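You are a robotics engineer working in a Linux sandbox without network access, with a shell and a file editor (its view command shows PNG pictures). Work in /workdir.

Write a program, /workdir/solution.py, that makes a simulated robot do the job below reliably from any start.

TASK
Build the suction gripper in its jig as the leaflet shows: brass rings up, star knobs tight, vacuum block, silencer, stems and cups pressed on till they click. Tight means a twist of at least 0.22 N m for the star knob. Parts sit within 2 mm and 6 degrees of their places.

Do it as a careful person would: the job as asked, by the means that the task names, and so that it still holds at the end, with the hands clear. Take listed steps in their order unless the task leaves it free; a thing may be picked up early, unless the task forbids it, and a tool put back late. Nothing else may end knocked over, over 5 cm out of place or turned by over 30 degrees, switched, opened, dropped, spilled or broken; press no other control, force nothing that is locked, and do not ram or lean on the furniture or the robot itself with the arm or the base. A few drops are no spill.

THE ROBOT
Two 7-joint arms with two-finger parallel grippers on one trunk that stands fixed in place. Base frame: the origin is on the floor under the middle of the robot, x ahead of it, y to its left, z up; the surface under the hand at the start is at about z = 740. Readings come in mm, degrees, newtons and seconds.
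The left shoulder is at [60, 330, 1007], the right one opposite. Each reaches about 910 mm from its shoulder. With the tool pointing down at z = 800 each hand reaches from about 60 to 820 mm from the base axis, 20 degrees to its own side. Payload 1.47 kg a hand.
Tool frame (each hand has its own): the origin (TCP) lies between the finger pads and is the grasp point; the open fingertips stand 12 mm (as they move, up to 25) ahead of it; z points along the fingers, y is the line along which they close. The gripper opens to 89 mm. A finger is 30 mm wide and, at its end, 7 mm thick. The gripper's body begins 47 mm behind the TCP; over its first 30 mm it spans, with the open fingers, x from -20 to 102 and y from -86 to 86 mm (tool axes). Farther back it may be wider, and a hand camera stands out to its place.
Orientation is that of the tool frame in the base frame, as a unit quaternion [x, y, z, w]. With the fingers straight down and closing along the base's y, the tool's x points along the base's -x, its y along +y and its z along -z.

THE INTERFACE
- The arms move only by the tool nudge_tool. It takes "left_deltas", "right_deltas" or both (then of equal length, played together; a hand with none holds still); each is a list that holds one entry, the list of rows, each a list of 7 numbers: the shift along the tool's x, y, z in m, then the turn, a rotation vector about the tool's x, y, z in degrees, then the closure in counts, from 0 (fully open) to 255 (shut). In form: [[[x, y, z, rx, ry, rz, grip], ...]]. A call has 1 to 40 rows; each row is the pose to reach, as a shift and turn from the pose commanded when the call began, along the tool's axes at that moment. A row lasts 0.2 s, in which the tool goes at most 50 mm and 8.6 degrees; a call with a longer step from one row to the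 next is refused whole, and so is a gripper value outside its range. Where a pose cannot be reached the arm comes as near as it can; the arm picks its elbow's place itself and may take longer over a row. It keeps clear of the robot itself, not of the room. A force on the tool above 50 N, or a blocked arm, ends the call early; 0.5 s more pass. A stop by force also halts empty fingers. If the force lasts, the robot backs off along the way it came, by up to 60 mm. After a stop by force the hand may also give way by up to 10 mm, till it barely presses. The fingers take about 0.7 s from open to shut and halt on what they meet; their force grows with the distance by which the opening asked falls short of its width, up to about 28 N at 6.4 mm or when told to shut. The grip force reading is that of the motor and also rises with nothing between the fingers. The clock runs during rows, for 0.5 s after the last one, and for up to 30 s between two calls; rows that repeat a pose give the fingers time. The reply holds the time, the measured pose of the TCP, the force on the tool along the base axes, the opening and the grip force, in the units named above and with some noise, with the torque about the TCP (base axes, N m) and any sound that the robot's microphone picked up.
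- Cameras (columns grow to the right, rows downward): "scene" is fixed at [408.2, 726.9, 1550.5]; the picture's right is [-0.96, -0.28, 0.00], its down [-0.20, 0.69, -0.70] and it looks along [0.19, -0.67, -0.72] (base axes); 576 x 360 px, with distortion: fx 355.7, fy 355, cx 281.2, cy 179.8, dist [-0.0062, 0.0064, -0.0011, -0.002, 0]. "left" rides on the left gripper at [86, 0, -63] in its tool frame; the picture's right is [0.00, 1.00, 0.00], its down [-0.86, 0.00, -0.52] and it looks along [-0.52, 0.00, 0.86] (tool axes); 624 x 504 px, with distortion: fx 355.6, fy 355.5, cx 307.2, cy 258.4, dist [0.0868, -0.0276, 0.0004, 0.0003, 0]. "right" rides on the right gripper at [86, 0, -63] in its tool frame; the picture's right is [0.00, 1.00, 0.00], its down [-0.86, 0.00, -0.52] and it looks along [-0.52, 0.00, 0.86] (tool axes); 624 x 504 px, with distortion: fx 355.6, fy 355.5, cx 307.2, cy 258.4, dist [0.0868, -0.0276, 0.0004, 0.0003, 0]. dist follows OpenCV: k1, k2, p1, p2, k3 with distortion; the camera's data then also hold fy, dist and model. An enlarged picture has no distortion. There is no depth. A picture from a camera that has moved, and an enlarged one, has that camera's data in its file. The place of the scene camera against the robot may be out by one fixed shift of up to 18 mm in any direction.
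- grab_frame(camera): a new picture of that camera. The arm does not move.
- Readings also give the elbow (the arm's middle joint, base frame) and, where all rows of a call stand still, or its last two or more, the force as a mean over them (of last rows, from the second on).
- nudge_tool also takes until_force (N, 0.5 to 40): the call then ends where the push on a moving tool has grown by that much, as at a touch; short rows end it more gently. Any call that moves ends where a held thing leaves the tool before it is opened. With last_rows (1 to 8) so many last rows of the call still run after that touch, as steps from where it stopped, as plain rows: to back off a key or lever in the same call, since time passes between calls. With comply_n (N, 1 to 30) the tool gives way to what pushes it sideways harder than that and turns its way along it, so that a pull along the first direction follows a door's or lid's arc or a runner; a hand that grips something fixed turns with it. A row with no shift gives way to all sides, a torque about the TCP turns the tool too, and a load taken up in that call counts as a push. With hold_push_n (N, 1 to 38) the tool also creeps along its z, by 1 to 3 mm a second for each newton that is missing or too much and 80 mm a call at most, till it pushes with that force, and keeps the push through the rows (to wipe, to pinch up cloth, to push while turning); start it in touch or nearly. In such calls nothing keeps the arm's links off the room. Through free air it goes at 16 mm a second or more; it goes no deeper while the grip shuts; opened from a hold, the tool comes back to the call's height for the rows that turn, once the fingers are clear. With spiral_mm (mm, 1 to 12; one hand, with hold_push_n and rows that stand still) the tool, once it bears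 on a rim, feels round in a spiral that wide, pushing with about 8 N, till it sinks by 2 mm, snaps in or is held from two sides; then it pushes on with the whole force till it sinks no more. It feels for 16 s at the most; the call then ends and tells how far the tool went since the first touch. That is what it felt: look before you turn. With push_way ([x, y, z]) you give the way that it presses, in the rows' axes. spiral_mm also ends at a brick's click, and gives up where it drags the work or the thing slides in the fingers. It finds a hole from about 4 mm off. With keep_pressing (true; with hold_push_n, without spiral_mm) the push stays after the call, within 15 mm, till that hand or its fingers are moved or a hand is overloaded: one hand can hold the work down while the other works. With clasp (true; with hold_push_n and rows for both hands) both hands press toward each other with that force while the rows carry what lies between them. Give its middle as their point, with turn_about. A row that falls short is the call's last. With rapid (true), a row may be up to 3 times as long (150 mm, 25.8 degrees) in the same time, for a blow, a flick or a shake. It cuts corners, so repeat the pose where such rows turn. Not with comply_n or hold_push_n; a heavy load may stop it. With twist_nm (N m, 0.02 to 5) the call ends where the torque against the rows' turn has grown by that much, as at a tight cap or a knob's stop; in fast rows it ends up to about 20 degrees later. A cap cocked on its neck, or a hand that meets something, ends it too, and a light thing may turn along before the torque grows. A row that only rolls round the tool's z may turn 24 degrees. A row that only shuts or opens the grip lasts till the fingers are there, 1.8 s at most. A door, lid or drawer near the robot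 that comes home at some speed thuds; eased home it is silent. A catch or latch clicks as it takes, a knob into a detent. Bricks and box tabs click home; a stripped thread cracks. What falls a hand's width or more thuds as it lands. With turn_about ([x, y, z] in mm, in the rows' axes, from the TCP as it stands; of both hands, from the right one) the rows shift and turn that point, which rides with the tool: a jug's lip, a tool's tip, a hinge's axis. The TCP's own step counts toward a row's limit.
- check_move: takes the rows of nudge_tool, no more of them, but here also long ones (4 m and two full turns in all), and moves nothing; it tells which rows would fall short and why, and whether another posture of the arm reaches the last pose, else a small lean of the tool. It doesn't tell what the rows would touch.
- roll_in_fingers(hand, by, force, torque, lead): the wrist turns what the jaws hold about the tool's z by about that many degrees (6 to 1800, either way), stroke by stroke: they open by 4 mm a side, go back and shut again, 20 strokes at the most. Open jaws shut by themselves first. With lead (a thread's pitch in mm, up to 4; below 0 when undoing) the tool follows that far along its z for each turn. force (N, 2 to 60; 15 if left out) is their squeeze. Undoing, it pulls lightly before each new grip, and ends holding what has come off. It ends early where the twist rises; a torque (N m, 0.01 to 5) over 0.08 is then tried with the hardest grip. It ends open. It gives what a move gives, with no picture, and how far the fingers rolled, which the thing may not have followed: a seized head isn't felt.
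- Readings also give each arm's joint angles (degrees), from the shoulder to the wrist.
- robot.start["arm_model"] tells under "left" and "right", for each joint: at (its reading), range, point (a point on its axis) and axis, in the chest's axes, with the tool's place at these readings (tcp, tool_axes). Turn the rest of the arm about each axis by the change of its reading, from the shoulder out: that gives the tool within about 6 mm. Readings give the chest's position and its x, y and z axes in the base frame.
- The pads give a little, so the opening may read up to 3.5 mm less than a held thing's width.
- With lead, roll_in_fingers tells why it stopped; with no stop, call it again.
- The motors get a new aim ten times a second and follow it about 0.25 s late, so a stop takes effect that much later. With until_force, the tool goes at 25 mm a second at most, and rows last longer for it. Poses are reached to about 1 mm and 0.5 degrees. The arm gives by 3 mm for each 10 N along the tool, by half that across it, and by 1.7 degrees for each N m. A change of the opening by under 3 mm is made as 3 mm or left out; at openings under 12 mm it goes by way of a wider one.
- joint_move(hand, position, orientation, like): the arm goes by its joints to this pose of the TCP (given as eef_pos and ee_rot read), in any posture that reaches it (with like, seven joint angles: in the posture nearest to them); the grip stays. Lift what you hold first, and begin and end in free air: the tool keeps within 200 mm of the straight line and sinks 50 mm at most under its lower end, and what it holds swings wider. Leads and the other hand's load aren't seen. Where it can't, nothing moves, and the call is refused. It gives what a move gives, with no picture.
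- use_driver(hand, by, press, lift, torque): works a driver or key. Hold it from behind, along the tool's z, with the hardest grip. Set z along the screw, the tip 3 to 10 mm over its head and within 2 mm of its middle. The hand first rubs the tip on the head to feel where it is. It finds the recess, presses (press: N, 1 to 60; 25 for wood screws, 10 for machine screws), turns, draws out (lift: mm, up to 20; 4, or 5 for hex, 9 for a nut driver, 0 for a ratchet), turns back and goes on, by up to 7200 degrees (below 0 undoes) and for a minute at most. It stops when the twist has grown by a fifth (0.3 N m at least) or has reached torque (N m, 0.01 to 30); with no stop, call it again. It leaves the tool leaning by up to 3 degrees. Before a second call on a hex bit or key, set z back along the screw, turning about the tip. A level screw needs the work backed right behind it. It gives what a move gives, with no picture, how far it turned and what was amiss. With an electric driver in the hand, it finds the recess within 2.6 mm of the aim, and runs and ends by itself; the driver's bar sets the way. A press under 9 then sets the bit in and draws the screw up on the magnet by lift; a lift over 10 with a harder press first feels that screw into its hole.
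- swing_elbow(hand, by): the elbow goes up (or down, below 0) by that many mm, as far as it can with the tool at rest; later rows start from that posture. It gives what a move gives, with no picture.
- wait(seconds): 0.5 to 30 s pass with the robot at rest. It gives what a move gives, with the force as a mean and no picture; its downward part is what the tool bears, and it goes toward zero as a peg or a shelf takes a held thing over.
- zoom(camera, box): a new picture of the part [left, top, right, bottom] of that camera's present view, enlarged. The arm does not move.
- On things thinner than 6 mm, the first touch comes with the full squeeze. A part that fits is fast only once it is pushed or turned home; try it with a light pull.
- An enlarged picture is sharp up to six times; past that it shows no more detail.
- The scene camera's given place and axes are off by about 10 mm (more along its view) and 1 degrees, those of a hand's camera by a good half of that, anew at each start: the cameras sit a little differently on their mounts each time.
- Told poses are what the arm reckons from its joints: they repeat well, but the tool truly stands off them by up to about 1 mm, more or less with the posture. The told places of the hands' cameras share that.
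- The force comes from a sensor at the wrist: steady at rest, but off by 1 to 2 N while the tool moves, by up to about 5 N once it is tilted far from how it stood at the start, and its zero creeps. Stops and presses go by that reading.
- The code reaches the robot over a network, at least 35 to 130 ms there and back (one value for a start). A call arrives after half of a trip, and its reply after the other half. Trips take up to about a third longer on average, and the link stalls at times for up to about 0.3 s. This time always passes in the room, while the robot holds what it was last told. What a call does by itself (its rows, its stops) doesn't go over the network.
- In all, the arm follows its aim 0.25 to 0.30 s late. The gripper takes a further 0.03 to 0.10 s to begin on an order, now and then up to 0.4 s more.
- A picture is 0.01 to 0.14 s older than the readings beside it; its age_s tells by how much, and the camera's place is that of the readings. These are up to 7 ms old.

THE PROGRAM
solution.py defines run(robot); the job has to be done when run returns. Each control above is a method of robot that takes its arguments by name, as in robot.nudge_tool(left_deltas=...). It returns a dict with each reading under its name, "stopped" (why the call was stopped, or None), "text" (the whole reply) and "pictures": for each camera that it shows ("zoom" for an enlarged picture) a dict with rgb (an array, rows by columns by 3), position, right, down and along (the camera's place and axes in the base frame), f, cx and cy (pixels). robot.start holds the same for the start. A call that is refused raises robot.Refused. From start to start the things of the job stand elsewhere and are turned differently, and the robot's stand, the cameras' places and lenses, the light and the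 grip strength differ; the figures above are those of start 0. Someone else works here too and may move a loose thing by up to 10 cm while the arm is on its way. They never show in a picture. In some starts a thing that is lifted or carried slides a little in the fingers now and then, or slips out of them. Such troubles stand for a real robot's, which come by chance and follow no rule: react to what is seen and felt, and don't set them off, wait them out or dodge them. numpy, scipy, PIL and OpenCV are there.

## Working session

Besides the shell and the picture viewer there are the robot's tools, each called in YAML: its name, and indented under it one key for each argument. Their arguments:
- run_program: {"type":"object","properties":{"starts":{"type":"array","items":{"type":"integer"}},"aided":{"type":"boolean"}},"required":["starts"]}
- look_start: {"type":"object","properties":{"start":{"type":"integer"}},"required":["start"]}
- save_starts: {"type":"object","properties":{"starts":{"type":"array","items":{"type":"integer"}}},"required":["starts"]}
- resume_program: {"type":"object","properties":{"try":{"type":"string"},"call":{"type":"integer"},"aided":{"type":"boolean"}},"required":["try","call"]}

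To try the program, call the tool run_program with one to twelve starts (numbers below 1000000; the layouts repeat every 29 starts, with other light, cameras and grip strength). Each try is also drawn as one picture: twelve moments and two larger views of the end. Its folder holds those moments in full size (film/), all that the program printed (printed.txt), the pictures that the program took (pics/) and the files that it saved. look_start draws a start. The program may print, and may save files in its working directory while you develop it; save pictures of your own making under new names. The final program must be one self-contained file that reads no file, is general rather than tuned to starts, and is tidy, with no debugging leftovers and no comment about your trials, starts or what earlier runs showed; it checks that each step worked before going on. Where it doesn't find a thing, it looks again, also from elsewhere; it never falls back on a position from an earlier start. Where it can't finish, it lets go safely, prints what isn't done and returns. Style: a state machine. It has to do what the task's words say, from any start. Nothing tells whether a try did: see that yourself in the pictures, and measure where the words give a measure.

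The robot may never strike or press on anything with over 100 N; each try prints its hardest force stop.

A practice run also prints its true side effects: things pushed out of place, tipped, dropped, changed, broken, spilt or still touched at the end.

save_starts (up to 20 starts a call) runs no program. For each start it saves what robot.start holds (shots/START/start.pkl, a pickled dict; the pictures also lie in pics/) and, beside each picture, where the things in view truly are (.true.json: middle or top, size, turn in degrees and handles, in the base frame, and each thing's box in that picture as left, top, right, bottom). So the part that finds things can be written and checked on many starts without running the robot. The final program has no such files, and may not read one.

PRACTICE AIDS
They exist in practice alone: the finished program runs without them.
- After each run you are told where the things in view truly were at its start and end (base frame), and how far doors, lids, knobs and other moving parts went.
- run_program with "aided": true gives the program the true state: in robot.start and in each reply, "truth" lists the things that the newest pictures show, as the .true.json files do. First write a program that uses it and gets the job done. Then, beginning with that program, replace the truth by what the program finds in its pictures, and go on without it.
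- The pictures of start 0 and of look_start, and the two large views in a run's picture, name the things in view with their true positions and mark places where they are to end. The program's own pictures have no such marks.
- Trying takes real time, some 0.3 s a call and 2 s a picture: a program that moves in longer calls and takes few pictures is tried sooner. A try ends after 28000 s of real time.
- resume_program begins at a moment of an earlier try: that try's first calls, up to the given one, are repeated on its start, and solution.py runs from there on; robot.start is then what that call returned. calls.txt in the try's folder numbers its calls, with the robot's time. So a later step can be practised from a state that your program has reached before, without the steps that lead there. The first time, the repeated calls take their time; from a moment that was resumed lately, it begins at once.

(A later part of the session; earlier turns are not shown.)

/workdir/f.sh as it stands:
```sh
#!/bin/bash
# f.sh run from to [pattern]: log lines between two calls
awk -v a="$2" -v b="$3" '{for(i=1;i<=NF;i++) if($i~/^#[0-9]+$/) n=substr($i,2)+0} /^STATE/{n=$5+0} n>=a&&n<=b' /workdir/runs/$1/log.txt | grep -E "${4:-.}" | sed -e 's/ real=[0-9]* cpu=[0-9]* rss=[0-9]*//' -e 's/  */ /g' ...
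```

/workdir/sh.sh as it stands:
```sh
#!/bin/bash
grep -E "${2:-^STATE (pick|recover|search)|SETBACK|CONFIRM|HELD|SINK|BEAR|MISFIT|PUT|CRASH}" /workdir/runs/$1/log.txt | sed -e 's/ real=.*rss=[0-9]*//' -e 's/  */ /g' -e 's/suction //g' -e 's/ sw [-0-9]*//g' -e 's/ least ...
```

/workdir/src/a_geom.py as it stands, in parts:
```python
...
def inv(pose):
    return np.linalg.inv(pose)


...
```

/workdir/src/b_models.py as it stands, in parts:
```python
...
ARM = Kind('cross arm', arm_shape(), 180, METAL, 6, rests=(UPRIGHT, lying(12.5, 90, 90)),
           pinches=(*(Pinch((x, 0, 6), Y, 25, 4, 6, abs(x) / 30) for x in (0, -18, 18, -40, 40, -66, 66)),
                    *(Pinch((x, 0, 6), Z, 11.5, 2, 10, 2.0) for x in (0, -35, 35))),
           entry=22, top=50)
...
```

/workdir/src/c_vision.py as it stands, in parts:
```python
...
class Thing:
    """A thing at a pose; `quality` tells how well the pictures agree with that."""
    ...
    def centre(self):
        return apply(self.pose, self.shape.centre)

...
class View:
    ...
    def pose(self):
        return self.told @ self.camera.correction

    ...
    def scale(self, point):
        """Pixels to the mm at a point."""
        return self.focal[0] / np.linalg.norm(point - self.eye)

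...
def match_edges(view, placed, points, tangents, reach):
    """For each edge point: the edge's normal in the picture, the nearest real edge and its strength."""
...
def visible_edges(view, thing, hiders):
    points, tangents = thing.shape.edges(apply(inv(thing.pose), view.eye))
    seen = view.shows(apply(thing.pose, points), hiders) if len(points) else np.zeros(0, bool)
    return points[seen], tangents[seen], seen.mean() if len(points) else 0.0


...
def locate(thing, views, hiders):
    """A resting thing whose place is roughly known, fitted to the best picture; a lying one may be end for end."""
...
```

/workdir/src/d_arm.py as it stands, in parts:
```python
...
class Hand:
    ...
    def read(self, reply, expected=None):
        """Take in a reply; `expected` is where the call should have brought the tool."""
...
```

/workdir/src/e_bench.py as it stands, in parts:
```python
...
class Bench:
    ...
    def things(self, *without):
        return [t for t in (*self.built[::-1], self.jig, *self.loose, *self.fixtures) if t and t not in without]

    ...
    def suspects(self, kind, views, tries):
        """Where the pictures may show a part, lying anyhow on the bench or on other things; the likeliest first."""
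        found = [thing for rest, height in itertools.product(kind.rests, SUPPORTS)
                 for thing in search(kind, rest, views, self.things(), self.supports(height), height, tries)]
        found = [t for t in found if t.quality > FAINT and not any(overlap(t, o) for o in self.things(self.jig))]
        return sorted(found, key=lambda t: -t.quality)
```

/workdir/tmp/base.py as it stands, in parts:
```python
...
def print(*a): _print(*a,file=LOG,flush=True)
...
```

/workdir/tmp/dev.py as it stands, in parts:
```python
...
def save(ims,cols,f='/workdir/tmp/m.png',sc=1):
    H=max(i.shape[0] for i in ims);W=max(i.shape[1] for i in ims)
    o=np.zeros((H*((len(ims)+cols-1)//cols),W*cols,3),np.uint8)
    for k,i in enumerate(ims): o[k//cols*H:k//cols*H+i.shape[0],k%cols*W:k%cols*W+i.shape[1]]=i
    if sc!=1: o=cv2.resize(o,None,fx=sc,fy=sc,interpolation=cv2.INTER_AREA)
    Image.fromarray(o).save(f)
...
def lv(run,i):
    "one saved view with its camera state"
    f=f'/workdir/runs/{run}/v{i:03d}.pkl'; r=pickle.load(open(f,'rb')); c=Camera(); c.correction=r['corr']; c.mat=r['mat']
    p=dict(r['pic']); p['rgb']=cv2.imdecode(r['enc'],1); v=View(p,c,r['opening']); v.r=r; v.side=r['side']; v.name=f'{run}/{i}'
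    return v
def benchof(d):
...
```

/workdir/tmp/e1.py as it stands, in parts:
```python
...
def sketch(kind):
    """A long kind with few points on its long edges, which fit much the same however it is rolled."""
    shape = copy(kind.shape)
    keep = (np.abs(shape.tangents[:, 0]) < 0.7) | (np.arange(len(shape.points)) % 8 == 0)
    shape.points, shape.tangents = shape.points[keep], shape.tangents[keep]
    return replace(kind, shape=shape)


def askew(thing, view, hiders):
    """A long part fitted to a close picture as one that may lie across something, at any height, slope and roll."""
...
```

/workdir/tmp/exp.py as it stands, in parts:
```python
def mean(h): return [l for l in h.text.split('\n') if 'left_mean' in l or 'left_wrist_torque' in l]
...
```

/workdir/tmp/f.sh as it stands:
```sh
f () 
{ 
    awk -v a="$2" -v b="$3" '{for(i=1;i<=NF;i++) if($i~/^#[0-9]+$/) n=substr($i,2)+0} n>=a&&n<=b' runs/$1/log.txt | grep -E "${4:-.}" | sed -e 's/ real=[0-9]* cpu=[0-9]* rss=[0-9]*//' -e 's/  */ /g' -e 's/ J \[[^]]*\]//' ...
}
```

```bash
cd /workdir && W=175 ./sh.sh 041_start3 'LETGO|GOT|^STATE (pick|recover|search|finish)|SETBACK' | sed -n 1,75p
```

```text
STATE search t=52.7 call 42 
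 GOT main beam [-182.5 39.2 28.5] up 1.00 q 0.77 truth d [0.1 0.7 0.5] tilt 0
STATE pick t=85.4 call 46 main beam r at [438. -62. 769.] q 0.77 tilt 0 w 25/37 cost 0.0 -> seat [ 620. -101. 754.] tilt 0 op 37 cost 0.1
 LETGO main beam u 0.20 at [-100.8 27.5 91.1]
STATE recover t=112.7 call 58 Dropped('let go on purpose')
STATE search t=115.5 call 60 
 GOT main beam [-142.4 39.8 28.5] up 1.00 q 0.81 truth d [-0.1 1.1 0.5] tilt 0
STATE pick t=117.2 call 64 main beam r at [478. -61. 769.] q 0.81 tilt 0 w 25/37 cost 0.0 -> seat [ 620. -101. 754.] tilt 0 op 37 cost 0.1
STATE pick t=149.9 call 84 cross arm r at [530. -35. 746.] q 0.81 tilt 10 w 25/37 cost 1.3 -> seat [ 620. -186. 790.] tilt 10 op 37 cost 0.6
 LETGO cross arm u 0.41 at [-67.9 26.8 111.1]
STATE recover t=168.8 call 95 Dropped('let go on purpose')
STATE search t=171.6 call 97 
 GOT cross arm [-86.3 65.9 6.1] up 1.00 q 0.97 truth d [-0.1 1.1 -0.1] tilt 0
STATE pick t=173.1 call 101 cross arm l at [725. 299. 746.] q 0.71 tilt 20 w 25/37 cost 2.0 -> seat [ 620. -186. 790.] tilt 20 op 37 cost 0.4
STATE pick t=229.9 call 127 cross arm r at [534. -35. 746.] q 0.97 tilt 0 w 25/37 cost 2.6 -> seat [621. -16. 790.] tilt 0 op 37 cost 0.5
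 LETGO cross arm u 0.70 at [ -0.1 85.1 169.2]
STATE recover t=250.1 call 139 Dropped('let go on purpose')
STATE search t=251.2 call 140 
STATE pick t=274.2 call 160 cross arm r at [619. -16. 801.] q 0.87 tilt 0 w 25/37 cost 0.0 -> seat [620. -16. 790.] tilt 0 op 37 cost 1.0
STATE pick t=299.6 call 180 star knob l at [765. 21. 751.] q 0.80 tilt 20 w 38/50 cost 1.0 -> seat [ 621. -186. 809.] tilt 20 op 50 cost 0.0
STATE pick t=510.7 call 216 star knob l at [520. 336. 751.] q 0.82 tilt 0 w 38/50 cost 0.0 -> seat [619. -16. 809.] tilt 0 op 50 cost 0.0
 LETGO star knob u 0.26 at [-34.4 316.2 88.6]
STATE recover t=528.2 call 228 Dropped('let go on purpose')
STATE search t=531.0 call 230 
 GOT star knob [-21.9 421.5 11.2] up -1.00 q 0.94 truth d [-1.4 0.4 -0.2] tilt 180
STATE pick t=534.0 call 234 star knob l at [598. 321. 751.] q 0.94 tilt 32 w 38/50 cost 2.0 -> SPOT [547. 101. 765.] tilt 58 op 50 cost 5.2
STATE pick t=588.4 call 247 star knob l at [542. 92. 758.] q 0.00 tilt 0 w 38/50 cost 0.0 -> seat [619. -16. 809.] tilt 90 op 50 cost 0.0
STATE pick t=799.6 call 286 vacuum block r at [ 611. -545. 752.] q 0.86 tilt 0 w 26/38 cost 0.0 -> seat [ 620. -100. 791.] tilt 0 op 38 cost 0.1
STATE search t=806.5 call 291 
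 GOT vacuum block [ 21.1 -489. 13.7] up 1.00 q 0.95 truth d [ 0.3 0.9 -1.7] tilt 0
STATE pick t=812.0 call 295 vacuum block r at [ 642. -590. 754.] q 0.95 tilt 3 w 26/38 cost 0.0 -> seat [ 620. -100. 791.] tilt 4 op 38 cost 0.2
 LETGO vacuum block u 0.91 at [ -0.3 1.1 119.1]
STATE recover t=834.3 call 306 Dropped('let go on purpose')
STATE search t=837.1 call 308 
STATE search t=840.5 call 312 
 GOT vacuum block [ 88.4 -38.1 14.8] up 0.10 q 0.84 truth d [-1.9 2. -1.8] tilt 90
STATE pick t=844.0 call 316 vacuum block r at [ 709. -139. 755.] q 0.84 tilt 3 w 60/72 cost 3.3 -> seat [ 620. -100. 791.] tilt 84 op 72 cost 4.3
STATE pick t=857.0 call 320 cup r at [ 751. -195. 751.] q 0.77 tilt 10 w 30/42 cost 0.5 -> SPOT [ 752. -268. 740.] tilt 10 op 42 cost 0.6
STATE pick t=881.4 call 333 cup stem r at [ 766. -101. 749.] q 0.69 tilt 10 w 49/61 cost 2.7 -> SPOT [752. -64. 750.] tilt 10 op 61 cost 1.9
STATE pick t=900.5 call 346 vacuum block r at [ 707. -138. 754.] q 0.86 tilt 10 w 60/66 cost 5.4 -> SPOT [ 482. -100. 753.] tilt 7 op 72 cost 2.2
STATE pick t=908.7 call 350 vacuum block r at [ 706. -139. 753.] q 0.99 tilt 20 w 24/36 cost 5.0 least -1.5 -> SPOT [470. -88. 753.] tilt 20 op 36 cost 2.2
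SETBACK Dropped('a part slipped out of the fingers')
STATE recover t=936.3 call 360 Dropped('a part slipped out of the fingers')
STATE search t=939.1 call 362 
 GOT vacuum block [-172. 25.3 13.1] up 1.00 q 0.93 truth d [ 0.6 0.7 -1.1] tilt 0
STATE pick t=940.5 call 366 vacuum block r at [448. -76. 753.] q 0.93 tilt 2 w 26/38 cost 0.0 -> seat [ 620. -100. 791.] tilt 4 op 38 cost 0.2
STATE pick t=1003.8 call 409 silencer r at [ 705. -385. 748.] q 0.70 tilt 0 w 16/28 cost 1.7 -> SPOT [463. -88. 748.] tilt 0 op 28 cost 1.2
STATE pick t=1029.5 call 424 silencer r at [482. -88. 748.] q 0.00 tilt 0 w 16/28 cost 0.3 -> seat [ 620. -102. 806.] tilt 90 op 28 cost 0.2
 LETGO silencer u 1.09 at [ 0.4 -1.1 149.3]
STATE recover t=1048.5 call 437 Dropped('let go on purpose')
STATE search t=1051.3 call 439 
STATE pick t=1057.5 call 444 silencer r at [ 622. -103. 826.] q 0.53 tilt 0 w 16/28 cost 0.0 -> seat [ 620. -102. 806.] tilt 18 op 28 cost 0.0
STATE search t=1061.7 call 448 
 GOT silencer [-6.4 62.9 59.5] up 0.34 q 0.64 truth d [ -1. -61.9 22.5] tilt 90
STATE pick t=1139.0 call 476 silencer r at [614. -38. 799.] q 0.64 tilt 28 w 38/44 cost 5.7 -> SPOT [463. -88. 748.] tilt 4 op 50 cost 1.2
STATE search t=1166.8 call 480 
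 GOT silencer [204.2 -77.4 65.1] up -0.00 q 0.64 truth d [-211.7 78.3 16.9] tilt 90
STATE pick t=1217.4 call 498 silencer r at [ 825. -178. 805.] q 0.64 tilt 20 w 38/50 cost 4.6 -> SPOT [463. -88. 748.] tilt 5 op 50 cost 1.2
STATE search t=1234.0 call 502 
 GOT silencer [212. -63.9 78.4] up -0.98 q 0.61 truth d [-219.5 64.7 3.6] tilt 90
STATE pick t=1236.2 call 508 silencer r at [ 832. -165. 818.] q 0.61 tilt 34 w 16/22 cost 5.3 -> SPOT [472. -72. 760.] tilt 58 op 28 cost 7.2
STATE search t=1261.5 call 512 
 GOT silencer [213.4 -59.8 78.5] up -1.00 q 0.64 truth d [-220.8 60.7 3.5] tilt 90
STATE pick t=1265.0 call 517 silencer r at [ 834. -161. 819.] q 0.64 tilt 32 w 16/28 cost 4.8 -> SPOT [472. -72. 760.] tilt 58 op 28 cost 7.2
STATE search t=1283.7 call 521 
 GOT silencer [212.9 -61.1 78.8] up -0.97 q 0.67 truth d [-220.3 62. 3.2] tilt 90
STATE pick t=1288.2 call 526 silencer r at [ 833. -162. 819.] q 0.67 tilt 34 w 16/22 cost 5.5 -> SPOT [472. -72. 760.] tilt 57 op 28 cost 7.2
STATE search t=1306.8 call 530 
 GOT silencer [211.5 -12.1 78.8] up -0.98 q 0.70 truth d [-219. 12.9 3.2] tilt 90
STATE pick t=1310.5 call 535 silencer r at [ 832. -113. 819.] q 0.70 tilt 34 w 16/28 cost 4.7 least -1.5 -> SPOT [472. -72. 760.] tilt 59 op 28 cost 7.2
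STATE search t=1337.8 call 539 
 GOT silencer [136.4 25.6 23.3] up 0.00 q 0.80 truth d [-143.8 -24.7 58.7] tilt 90
STATE pick t=1342.3 call 543 silencer r at [757. -75. 763.] q 0.80 tilt 32 w 16/28 cost 3.3 -> SPOT [ 482. -107. 754.] tilt 32 op 28 cost 4.2
STATE search t=1354.9 call 547 
 GOT silencer [210.4 -14.8 78.7] up -0.91 q 0.65 truth d [-217.9 15.6 3.3] tilt 90
```

```bash
cd /workdir && ./f.sh 041_start3 437 480 'view|STATE|GOT|LETGO|SEATED|MISFIT' | head -44 | cut -c1-120 | tr '\n' ';' ; ./f.sh 041_start2 108 146 'view|STATE|GOT|LETGO' | cut -c1-100| tr '\n' ';'; cat > tmp/t.py <<'E'
exec(open('/workdir/tmp/dev.py').read())
ims=[lv('041_start4',i).rgb for i in (45,46,47,54,55,56)]
save(ims,3,sc=0.9)
E
python3 tmp/t.py
```

```text
 LETGO silencer u 1.09 at [ 0.4 -1.1 149.3];STATE recover t=1048.5 call 437 Dropped('let go on purpose'); MISFIT silencer [ 0.6 66.3 0. 0. ];STATE search t=1051.3 call 439 ;STATE choose t=1051.3 call 439 ;STATE inspect t=1051.3 call 439 ; view 127 right ; view 128 right zoom; SEATED q 0.53 truth d [-8.8 3. -3.6] tilt 90; MISFIT silencer [ 6.5 3.5 18.3 0. ];STATE choose t=1057.5 call 444 ;STATE pick t=1057.5 call 444 silencer r at [ 622. -103. 826.] q 0.53 tilt 0 w 16/28 sw 0 cost 0.0 least 1.0 -> seat [ 62; view 129 right ; view 130 right zoom;STATE search t=1061.7 call 448 ; view 131 right ; view 132 right zoom; view 133 right zoom; view 134 right zoom; view 135 right zoom; view 136 right zoom; view 137 right ; view 138 right zoom; view 139 right zoom; view 140 right zoom; view 141 right zoom; view 142 right zoom; view 143 right ; view 144 right zoom; view 145 right zoom; view 146 right zoom; view 147 right zoom; view 148 right zoom; view 149 right ; view 150 right zoom; view 151 right zoom; view 152 right zoom; view 153 right zoom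; view 154 right zoom; GOT silencer [-6.4 62.9 59.5] up 0.34 q 0.64 truth d [ -1. -61.9 22.5] tilt 90;STATE choose t=1139.0 call 476 ;STATE pick t=1139.0 call 476 silencer r at [614. -38. 799.] q 0.64 tilt 28 w 38/44 sw -15 cost 5.7 least 1.0 -> SPOT [46; view 155 right ; view 156 right zoom; LETGO cross arm u 0.25 at [ 46.2 -21.8 125.4];STATE recover t=199.8 call 108 Dropped('let go on purpose');STATE search t=202.6 call 110 ; view 43 left ; view 44 left zoom; view 45 left zoom; view 46 left zoom; GOT cross arm [-207.3 -3.4 38.5] up 0.61 q 0.75 truth d [273.4 11.4 -6.5] tilt 162;STATE choose t=205.6 call 115 ;STATE pick t=205.6 call 115 cross arm l at [439. 337. 746.] q 0.79 tilt 0 w 25/37 sw 0 cost 0.0 leas; view 47 left ; view 48 left zoom;STATE insert t=245.8 call 123 ; view 49 left ; view 50 left zoom;STATE inspect t=260.2 call 131 ; view 51 left ; view 52 left zoom;STATE choose t=265.2 call 135 ;STATE pick t=265.2 call 135 cross arm r at [262. -53. 778.] q 0.75 tilt 43 w 25/37 sw 0 cost 3.2 lea; view 53 right ; view 54 right zoom;STATE search t=276.0 call 141 ; view 55 right ; view 56 right zoom; view 57 right zoom; GOT cross arm [-248.8 -20.7 33.6] up 0.02 q 0.63 truth d [249.9 -64.3 22.4] tilt 0;STATE choose t=282.8 call 145 ;STATE pick t=282.8 call 145 cross arm r at [220. -71. 774.] q 0.63 tilt 1 w 12/24 sw 0 cost 2.0 leas;
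```

View /workdir/tmp/m.png

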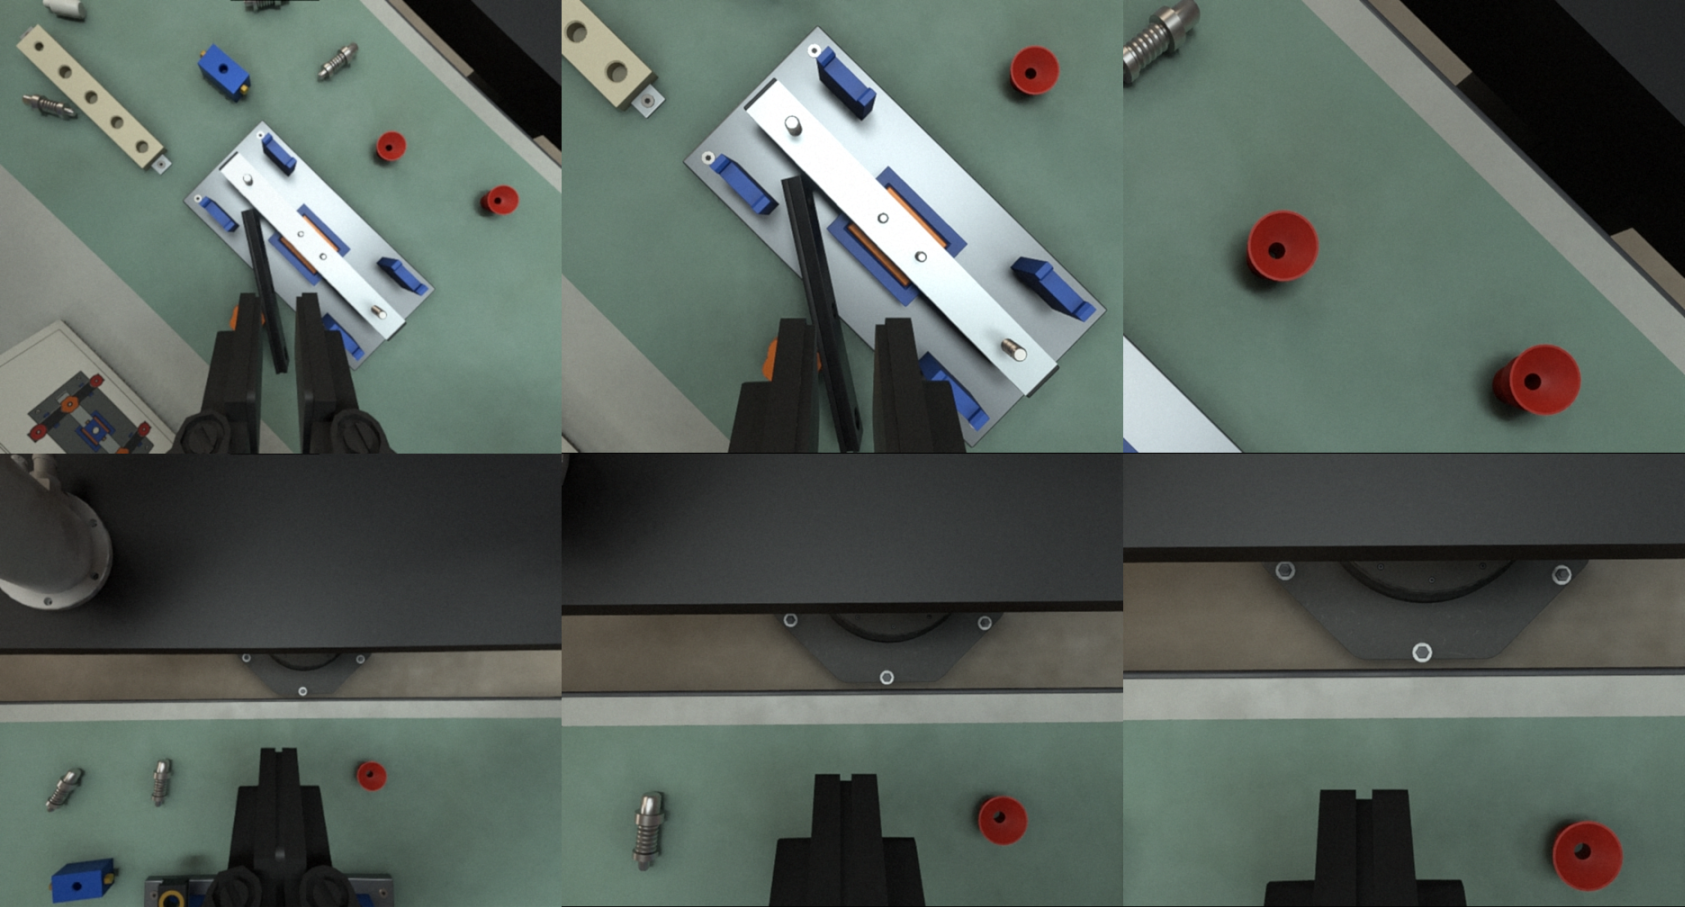

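```bash
cd /workdir && cat > tmp/t.py <<'E'
exec(open('/workdir/tmp/dev.py').read())
ims=[lv('041_start3',i).rgb for i in (128,132,133,154)]+[lv('041_start2',i).rgb for i in (44,46)]
save(ims,3,sc=0.9)
v=lv('041_start4',45); B=benchof(v.r['bench']); print(B.mat)
E
python3 tmp/t.py; cat tmp/r1.py; sed -n 300,352p src/c_vision.py
```

```text
[[ 232. -598.]
 [ 648.  398.]]
# regression: confirm of long parts at picks, brass at inspect
exec(open('/workdir/tmp/dev.py').read())
import re
for d in sorted(sum((glob.glob(f'/workdir/runs/{p}_start*') for p in sys.argv[1:]),[])):
    run=os.path.basename(d); L=open(d+'/log.txt').read().split('STATE '); out=[]; last=''
    for blk in L:
        n=[int(x) for x in re.findall(r'view (\d+)',blk)]
        if blk.startswith('pick'): last=blk.split('\n')[0]
        if blk.startswith('pick') and re.search('main beam|cross arm',last) and len(n)>1:
            V=[lv(run,i) for i in n[:2]]; Bn=benchof(V[0].r['bench']); c=np.array(re.search(r'at \[(.*?)\]',last).group(1).split(),float)
            p=min(Bn.loose,key=lambda t:np.linalg.norm(t.centre-c)); o=Bn.things(p)
            a=locate(p,V,o); bv=best_view(p,V,o); t0=time.time(); b=askew(a,bv,o)
            out.append(f"{p.kind.name[-4:]} {a.quality:.2f}>{b.quality:.2f} d{np.linalg.norm(a.centre-b.centre):.1f}/{angle_between(a.pose[:3,2],b.pose[:3,2]):.0f}")
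        if blk.startswith('inspect') and 'MISFIT cross arm' in blk:
            v=lv(run,n[1]); Bn=benchof(v.r['bench']); s=[s for s in Bn.seats if s.kind is ARM and s.part and not s.done][0]
            o=Bn.things(s.part); t=seated(s.part,[v],o); out.append('up' if brass_up(t,v,o) is t else 'FLIP')
    print(run,' | '.join(out),flush=True)
def key_spots(view, kind, height, pitch):
    """Grid points at which the picture has the colour and the corners to hold the middle of such a thing."""
    distance = (view.eye[2] - height) / max(-view.pose[2, 2], 0.5)
    level = view.level(distance, 1.2)
    reach = 2 * round(kind.key_reach * level.focal[0] / distance) + 1
    mask = cv2.dilate((level.colours & kind.key > 0).astype(np.uint8), np.ones((reach, reach))) > 0
    if kind.key & METAL:
        mask &= level.corners
    points = spots(view, level, mask & level.valid, height)
    cells = np.unique(np.rint(points[:, :2] / pitch), axis=0)
    return np.c_[cells * pitch, np.full(len(cells), height)]


def resting(rest, shape, support):
    """The pose of a resting thing whose middle is over the origin."""
    pose = shift(z=support) @ rest
    pose[:2, 3] -= apply(pose, shape.centre)[:2]
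    return pose


def guesses(view, kind, rest, support, allowed, limit):
    """The most likely places in one picture, as (evidence, pose)."""
    start = resting(rest, kind.shape, support)
    grain = max(1.2, kind.shape.radius / 50)
    points = key_spots(view, kind, apply(start, kind.shape.centre)[2], 1.7 * grain)
    points = points[allowed(view, points)] * [1, 1, 0]
    period = kind.period if abs(rest[2, 2]) > 0.999 else 360
    yaws = np.linspace(0, period, max(1, int(period * kind.shape.radius / (230 * grain))), endpoint=False)
    evidence = np.zeros((len(yaws), len(points)))
    tiles = np.unique(np.floor(points / (70 * grain)), axis=0, return_inverse=True)[1].ravel()
    for tile in (tiles == number for number in np.unique(tiles)):
        middle = points[tile].mean(0)
        for row, yaw in zip(evidence, yaws):
            row[tile] = sweep(view, kind.shape, shift(*middle) @ turn(z=yaw) @ start, points[tile] - middle, grain)
    found, best = [], evidence.max(0)
    while len(found) < limit and len(best) and best.max() > 0.05:
        i = best.argmax()
        found.append((best[i], shift(*points[i]) @ turn(z=yaws[evidence[:, i].argmax()]) @ start))
        best[np.linalg.norm(points - points[i], axis=1) < 0.6 * kind.shape.radius] = 0
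    return found


def rib_guesses(view, kind, rest, support, allowed, limit):
    """The places at which one picture shows the ribs of a lying stem, as (evidence, pose)."""
    pitch, spacing, height = 0.6, 3.0, support + 14
    level = view.level(400, 6.0)
    points = spots(view, level, level.valid, height)
    points = points[np.linalg.norm(points - view.eye, axis=1) < 0.95 * view.focal[0]]
    if len(points) < 10:
        return []
    x, y = np.meshgrid(*(np.arange(low, high, pitch) for low, high in zip(points.min(0)[:2], points.max(0)[:2])))
    plane = np.stack([x, y, height + 0 * x], -1)
    source = view.pixels(apply(inv(view.pose), plane))
```

View /workdir/tmp/m.png

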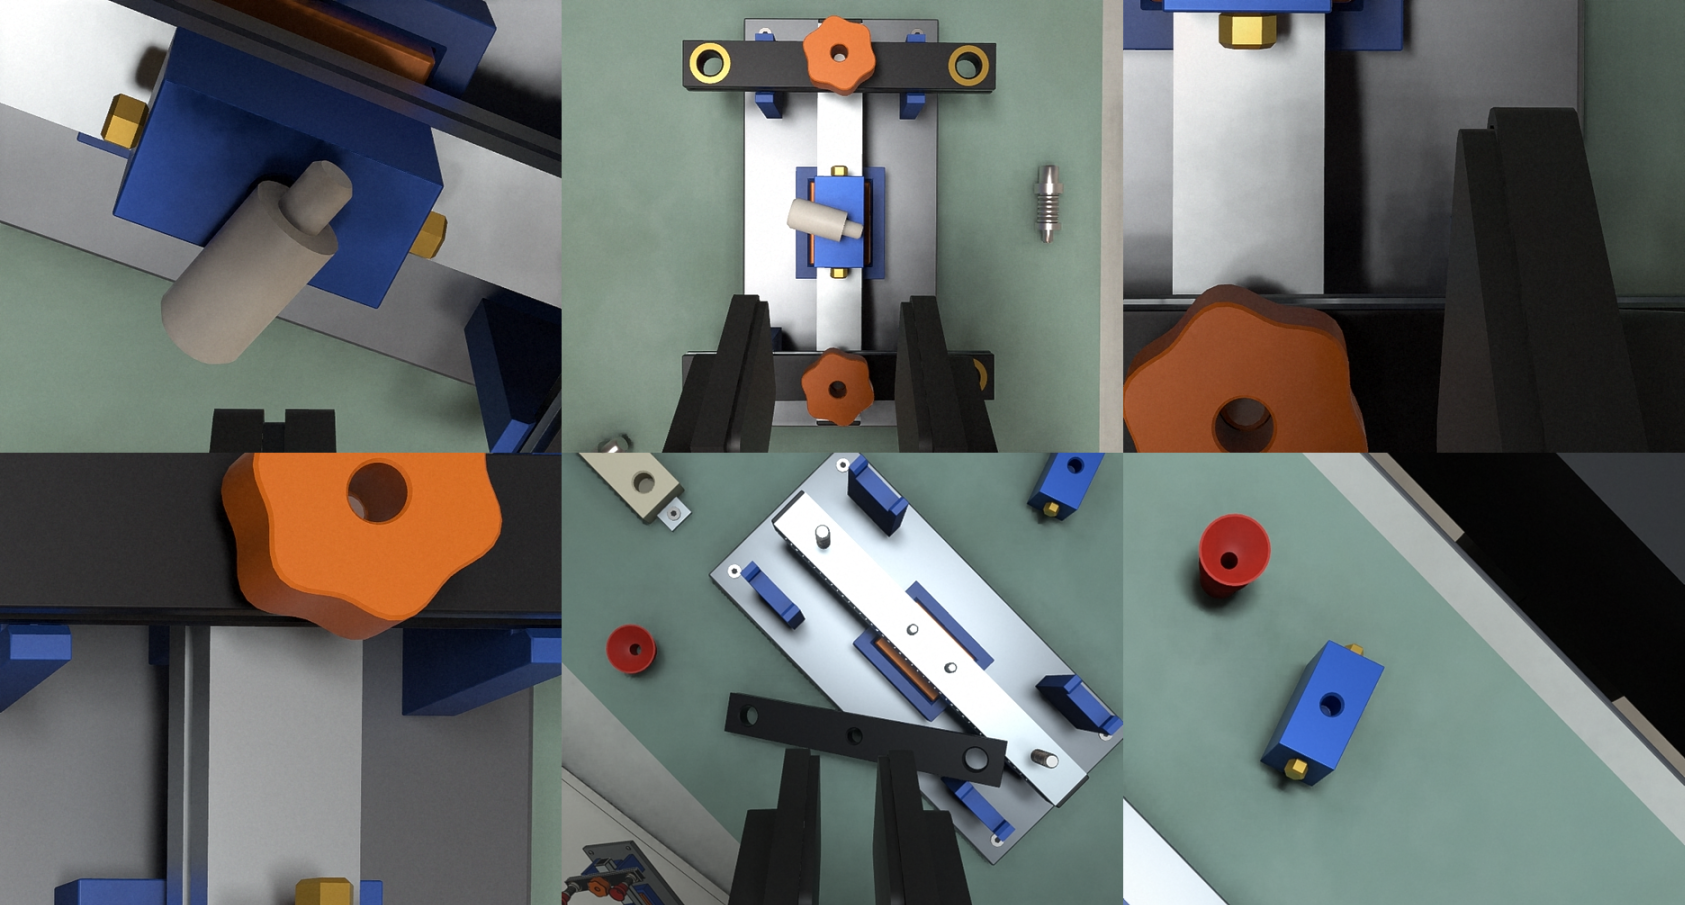

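```bash
cd /workdir && cat > tmp/t.py <<'E'
exec(open('/workdir/tmp/dev.py').read())
def parts(t,v,h):
    s=Thing(sketch(t.kind),t.pose); P,T,share=visible_edges(v,s,h); M=inv(v.pose)@t.pose; tol=max(1,0.5*v.scale(t.centre))
    _,_,off,w=match_edges(v,M,P,T,tol); ok=(np.abs(off)<tol)*np.minimum(2*w,1); L=np.abs(T[:,0])>0.7
    return f'share {share:.2f} long {L.sum()} {ok[L].mean():.2f} endA {(~L&(P[:,0]>0)).sum()} {ok[~L&(P[:,0]>0)].mean():.2f} endB {(~L&(P[:,0]<0)).sum()} {ok[~L&(P[:,0]<0)].mean():.2f}'
for run,a,c in (('041_start4',45,47),('041_start4',54,56),('041_start2',43,46),('041_start2',55,57)):
    V=[lv(run,a),lv(run,a+1)]; B=benchof(V[0].r['bench']); t0=time.time(); S=B.suspects(ARM,V,4); print(run,a,time.time()-t0)
    for s in S[:7]: print('   ',s.centre.round(),'up %.2f q %.2f'%(s.pose[2,2],s.quality))
    close=lv(run,c); s=[s for s in S if s.centre[0]<300][0]
    o=[locate(s,[close],B.things()),*B.suspects(ARM,[close],1)]; b=askew(max(o,key=lambda t:t.quality),close,B.things())
    print('  FALSE',b.centre.round(),b.quality,parts(b,close,B.things()))
    for s in [s for s in S if s.centre[0]>300][:2]:
        b=askew(s,V[1],B.things()); print('  real?',b.centre.round(),b.quality,V[1].scale(b.centre),parts(b,V[1],B.things()))
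E
python3 tmp/t.py 2>&1 | grep -v Warn
```

```text
  return f'share {share:.2f} long {L.sum()} {ok[L].mean():.2f} endA {(~L&(P[:,0]>0)).sum()} {ok[~L&(P[:,0]>0)].mean():.2f} endB {(~L&(P[:,0]<0)).sum()} {ok[~L&(P[:,0]<0)].mean():.2f}'
  ret = ret.dtype.type(ret / rcount)
041_start4 45 12.360563516616821
    [237. -21. 753.] up -0.00 q 0.85
    [ 237. -101.  753.] up -0.00 q 0.84
    [ 510. -353.  766.] up -0.00 q 0.68
    [ 535. -102.  763.] up 0.00 q 0.67
    [552. -78. 773.] up 0.00 q 0.57
    [ 489. -126.  802.] up -0.00 q 0.54
    [490. -79. 799.] up -0.00 q 0.48
  FALSE [215. -89. 722.] 0.6536306738853455 share 0.83 long 40 0.77 endA 13 0.62 endB 28 0.50
  real? [ 510. -353.  766.] 0.6780623673246456 1.5148270177797618 share 0.48 long 16 0.35 endA 0 nan endB 87 0.56
  real? [ 536. -100.  754.] 0.6881017088890076 1.7433466894042127 share 0.81 long 34 0.71 endA 26 0.37 endB 24 1.00
041_start4 54 2.074129581451416
    [226. -69. 753.] up -0.00 q 0.67
    [226.  -5. 752.] up -0.00 q 0.63
  FALSE [226. -64. 760.] 0.8082901835441589 share 1.00 long 47 0.60 endA 42 0.40 endB 42 0.40
041_start2 43 11.956987857818604
    [ 509. -306.  766.] up -0.00 q 0.69
    [234. -70. 753.] up -0.00 q 0.68
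    [ 680. -140.  784.] up 1.00 q 0.60
    [ 684. -172.  766.] up 0.00 q 0.43
    [525. -42. 752.] up -0.00 q 0.42
    [ 693. -237.  785.] up 1.00 q 0.41
    [480. -52. 807.] up -0.00 q 0.39
  FALSE [262. -53. 778.] 0.7463988050256135 share 1.00 long 48 0.65 endA 58 0.29 endB 83 0.41
  real? [ 509. -306.  766.] 0.6877958178520203 1.5043447496527833 share 0.46 long 7 0.57 endA 0 nan endB 71 0.62
  real? [ 680. -140.  784.] 0.598144366205493 1.6956563752161236 share 0.14 long 18 0.89 endA 12 0.22 endB 0 nan
041_start2 55 8.707108974456787
    [217. -84. 753.] up -0.00 q 0.66
    [217. -16. 752.] up 0.00 q 0.65
    [448. -37. 782.] up -0.00 q 0.56
    [217.  48. 753.] up 0.00 q 0.55
    [504. -40. 780.] up 0.00 q 0.52
    [211.  24. 746.] up 1.00 q 0.44
    [458. -33. 804.] up -0.00 q 0.43
  FALSE [220. -71. 774.] 0.6349206566810608 share 0.66 long 40 0.77 endA 23 0.39 endB 0 nan
Traceback (most recent call last):
  File "/workdir/tmp/t.py", line 13, in <module>
    b=askew(s,V[1],B.things()); print('  real?',b.centre.round(),b.quality,V[1].scale(b.centre),parts(b,V[1],B.things()))
                                                                                                ~~~~~^^^^^^^^^^^^^^^^^^^
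  File "/workdir/tmp/t.py", line 4, in parts
    _,_,off,w=match_edges(v,M,P,T,tol); ok=(np.abs(off)<tol)*np.minimum(2*w,1); L=np.abs(T[:,0])>0.7
              ~~~~~~~~~~~^^^^^^^^^^^^^
  File "/workdir/src/c_vision.py", line 215, in match_edges
    profile = sum(view.sample(line + side * along[:, None]) for side in (-1.5, 0, 1.5)) / 3
              ~~~^^^^^^^^^^^^^^^^^^^^^^^^^^^^^^^^^^^^^^^^^^^^^^^^^^^^^^^^^^^^^^^^^^^^^^
  File "/workdir/src/c_vision.py", line 215, in <genexpr>
    profile = sum(view.sample(line + side * along[:, None]) for side in (-1.5, 0, 1.5)) / 3
                  ~~~~~~~~~~~^^^^^^^^^^^^^^^^^^^^^^^^^^^^^^
  File "/workdir/src/c_vision.py", line 100, in sample
    return resample(self.soft, pixels) / np.float32(65000)
           ~~~~~~~~^^^^^^^^^^^^^^^^^^^
  File "/workdir/src/c_vision.py", line 11, in resample
    return cv2.remap(image, pixels.astype(np.float32), None, cv2.INTER_LINEAR, borderMode=cv2.BORDER_REPLICATE)
           ~~~~~~~~~^^^^^^^^^^^^^^^^^^^^^^^^^^^^^^^^^^^^^^^^^^^^^^^^^^^^^^^^^^^^^^^^^^^^^^^^^^^^^^^^^^^^^^^^^^^
cv2.error: OpenCV(4.12.0) /io/opencv/modules/imgproc/src/imgwarp.cpp:1703: error: (-215:Assertion failed) !_map1.empty() in function 'remap'
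```

```bash
cd /workdir && cat src/d_arm.py | sed -n '/^class Setback/,$p'
```

```text
class Setback(Exception):
    """A step did not go as planned."""


class Dropped(Setback):
    """The held part is no longer between the fingers."""


@dataclass
class Held:
    """A part between the fingers, at `offset` in the tool frame."""
    kind: Kind
    offset: np.ndarray
    least_opening: float


class Hand:
    """One arm: its readings, the pose that it was last told to reach, and its camera."""

    def __init__(self, robot, side):
        self.robot, self.side = robot, side
        self.camera = Camera()
        self.bias = np.zeros(3)
        self.closure = 0.0
        self.held = None
        self.parked = False
        self.clicked = False
        self.read(robot.start)
        self.first_view = self.view_of(robot.start['pictures'][side])

    def read(self, reply, expected=None):
        """Take in a reply; `expected` is where the call should have brought the tool."""
        side = self.side
        self.pose = shift(*(np.array(reply[side + '_eef_pos']) + self.bias))
        self.pose[:3, :3] = Rotation.from_quat(reply[side + '_ee_rot']).as_matrix()
        self.joints = np.array(reply[side + '_joint angles'])
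        self.force = np.array(reply[side + '_force'])
        self.opening = reply[side + '_opening']
        self.stopped = reply['stopped'] or ''
        self.text = reply['text']
        sounds = ' '.join(line for line in self.text.splitlines() if line.startswith('heard'))
        self.clicked |= 'snap' in sounds or 'click' in sounds
        miss = None if expected is None or self.stopped else vector(inv(expected) @ self.pose)
        if miss is None or np.linalg.norm(miss) > 2.5:
            self.aim = self.pose.copy()
        else:
            self.aim = expected @ small(0.25 * miss)

    def check_hold(self):
        if self.held and (self.opening < self.held.least_opening or 'left the tool' in self.stopped):
            raise Dropped('a part slipped out of the fingers')

    def follow(self, poses, **options):
        """Run the tool through poses that lie one row apart; says whether it got to the end."""
        for start in range(0, len(poses), 40):
            chunk, back = poses[start:start + 40], inv(self.aim)
            rows = [[*(vector(back @ pose) * [1e-3, 1e-3, 1e-3, 1, 1, 1]).tolist(), self.closure] for pose in chunk]
            self.read(self.robot.nudge_tool(**{self.side + '_deltas': [rows]}, **options), chunk[-1])
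            self.check_hold()
            if self.stopped:
                return False
        return True

    def glide(self, goal, speed=150.0, **options):
        """Move in a straight line, at so many mm a second."""
        way = vector(inv(self.aim) @ goal)
        count = int(max(1, np.ceil(np.linalg.norm(way[:3]) / (0.2 * speed)), np.ceil(np.linalg.norm(way[3:]) / 8)))
        return self.follow([self.aim @ small(way * min(i / count, 1)) for i in range(1, count + 2)], **options)

    def step(self, x=0.0, y=0.0, z=0.0, **options):
        """Shift the tool's aim along the base's axes."""
        return self.glide(shift(x, y, z) @ self.aim, **options)

    def bear_down(self, unloaded, force, travel, brace=np.zeros(2)):
        """Push down in small steps till something clicks or the force or the travel is reached, then unload.

        Under load the arm swings away from its shoulder and leans, so each step draws it back and rights it;
        past BRACE_FROM the tool also pushes sideways, by `brace` for each further newton. An arm that has given
        way by much more than SMALL_STEPS counts as blocked, so the steps that are then missing are made as one.
        """
        def after(step):
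            return shift(*step[:3]) @ about(apply(self.aim, fingertip(self.opening) * Z), turn(*step[3:])) @ self.aim

        self.clicked, start, steps = False, self.pose, []
        back = 0.5 * unit((SHOULDER[self.side] - start[:3, 3])[:2])
        while len(steps) <= SMALL_STEPS:
            load, gone = self.force - unloaded, (self.pose - start)[:3, 3]
            if self.clicked or load[2] >= force or -gone[2] > travel or np.hypot(*gone[:2]) > 4:
                break
            excess = load[:2] + brace * max(load[2] + STEP_LOAD - BRACE_FROM, 0)
            sideways = np.clip(0.2 * excess, -1.5, 1.5) + back * (load[2] > 1)
            more = [[*sideways, -STEP_DOWN, *0.5 * vector(start @ inv(self.pose))[3:]]]
            if len(steps) == SMALL_STEPS:
                more = [np.mean(steps[-6:], axis=0)] * min(int(np.ceil((force - load[2]) / STEP_LOAD)), 7)
            steps += more
            if not self.follow([after(k * np.sum(more, axis=0)) for k in (0.6, 1, 1)]):
                break
        loaded = steps[::-1][:max(0, round((self.force - unloaded)[2] / STEP_LOAD))]
        self.follow([after(-way) for way in np.cumsum(loaded, axis=0)])

    def jump(self, goal, joints):
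        """Move by the joints, into the given posture."""
        position, orientation = goal[:3, 3] - self.bias, Rotation.from_matrix(goal[:3, :3]).as_quat()
        try:
            reply = self.robot.joint_move(hand=self.side, position=position.tolist(), orientation=orientation.tolist(),
                                          like=joints.tolist())
        except self.robot.Refused:
            return False
        self.read(reply, goal)
        self.check_hold()
        return not self.stopped

    def aim_fingers(self, opening):
        """Set the opening that the next rows ask for."""
        self.closure = float(np.clip(255 * (1 - opening / FULL_OPENING), 0, 255))

    def move_fingers(self, opening):
        self.aim_fingers(opening)
        self.follow([self.aim] * 2)

    def view_of(self, picture):
        view = View(picture, self.camera, self.opening)
        change = view.tool[:3, 3] - self.pose[:3, 3]
        if np.linalg.norm(change) < 4:
            self.bias += change
            self.pose, self.aim = shift(*change) @ self.pose, shift(*change) @ self.aim
        if view.wide:
            self.camera.learn_colour(view.rgb)
        return view

    def look(self):
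        return self.view_of(self.robot.grab_frame(camera=self.side)['pictures'][self.side])

    def zoom(self, view, point, size):
        """An enlarged picture, `size` mm high, of a point that the view shows."""
        local = apply(inv(view.pose), point)
        frame = np.array(view.rgb.shape[1::-1])
        half = np.clip(size / 2 * view.focal[0] / local[2], frame[1] / 12, frame[1] / 2 - 1) * frame / frame[1]
        middle = np.clip(view.pixels(local), half, frame - half)
        box = [int(edge) for edge in (*(middle - half), *(middle + half))]
        return self.view_of(self.robot.zoom(camera=self.side, box=box)['pictures']['zoom'])

    def study(self, point, size):
        """A whole picture and an enlarged one of the point."""
        wide = self.look()
        return [wide, self.zoom(wide, point, size)]
```

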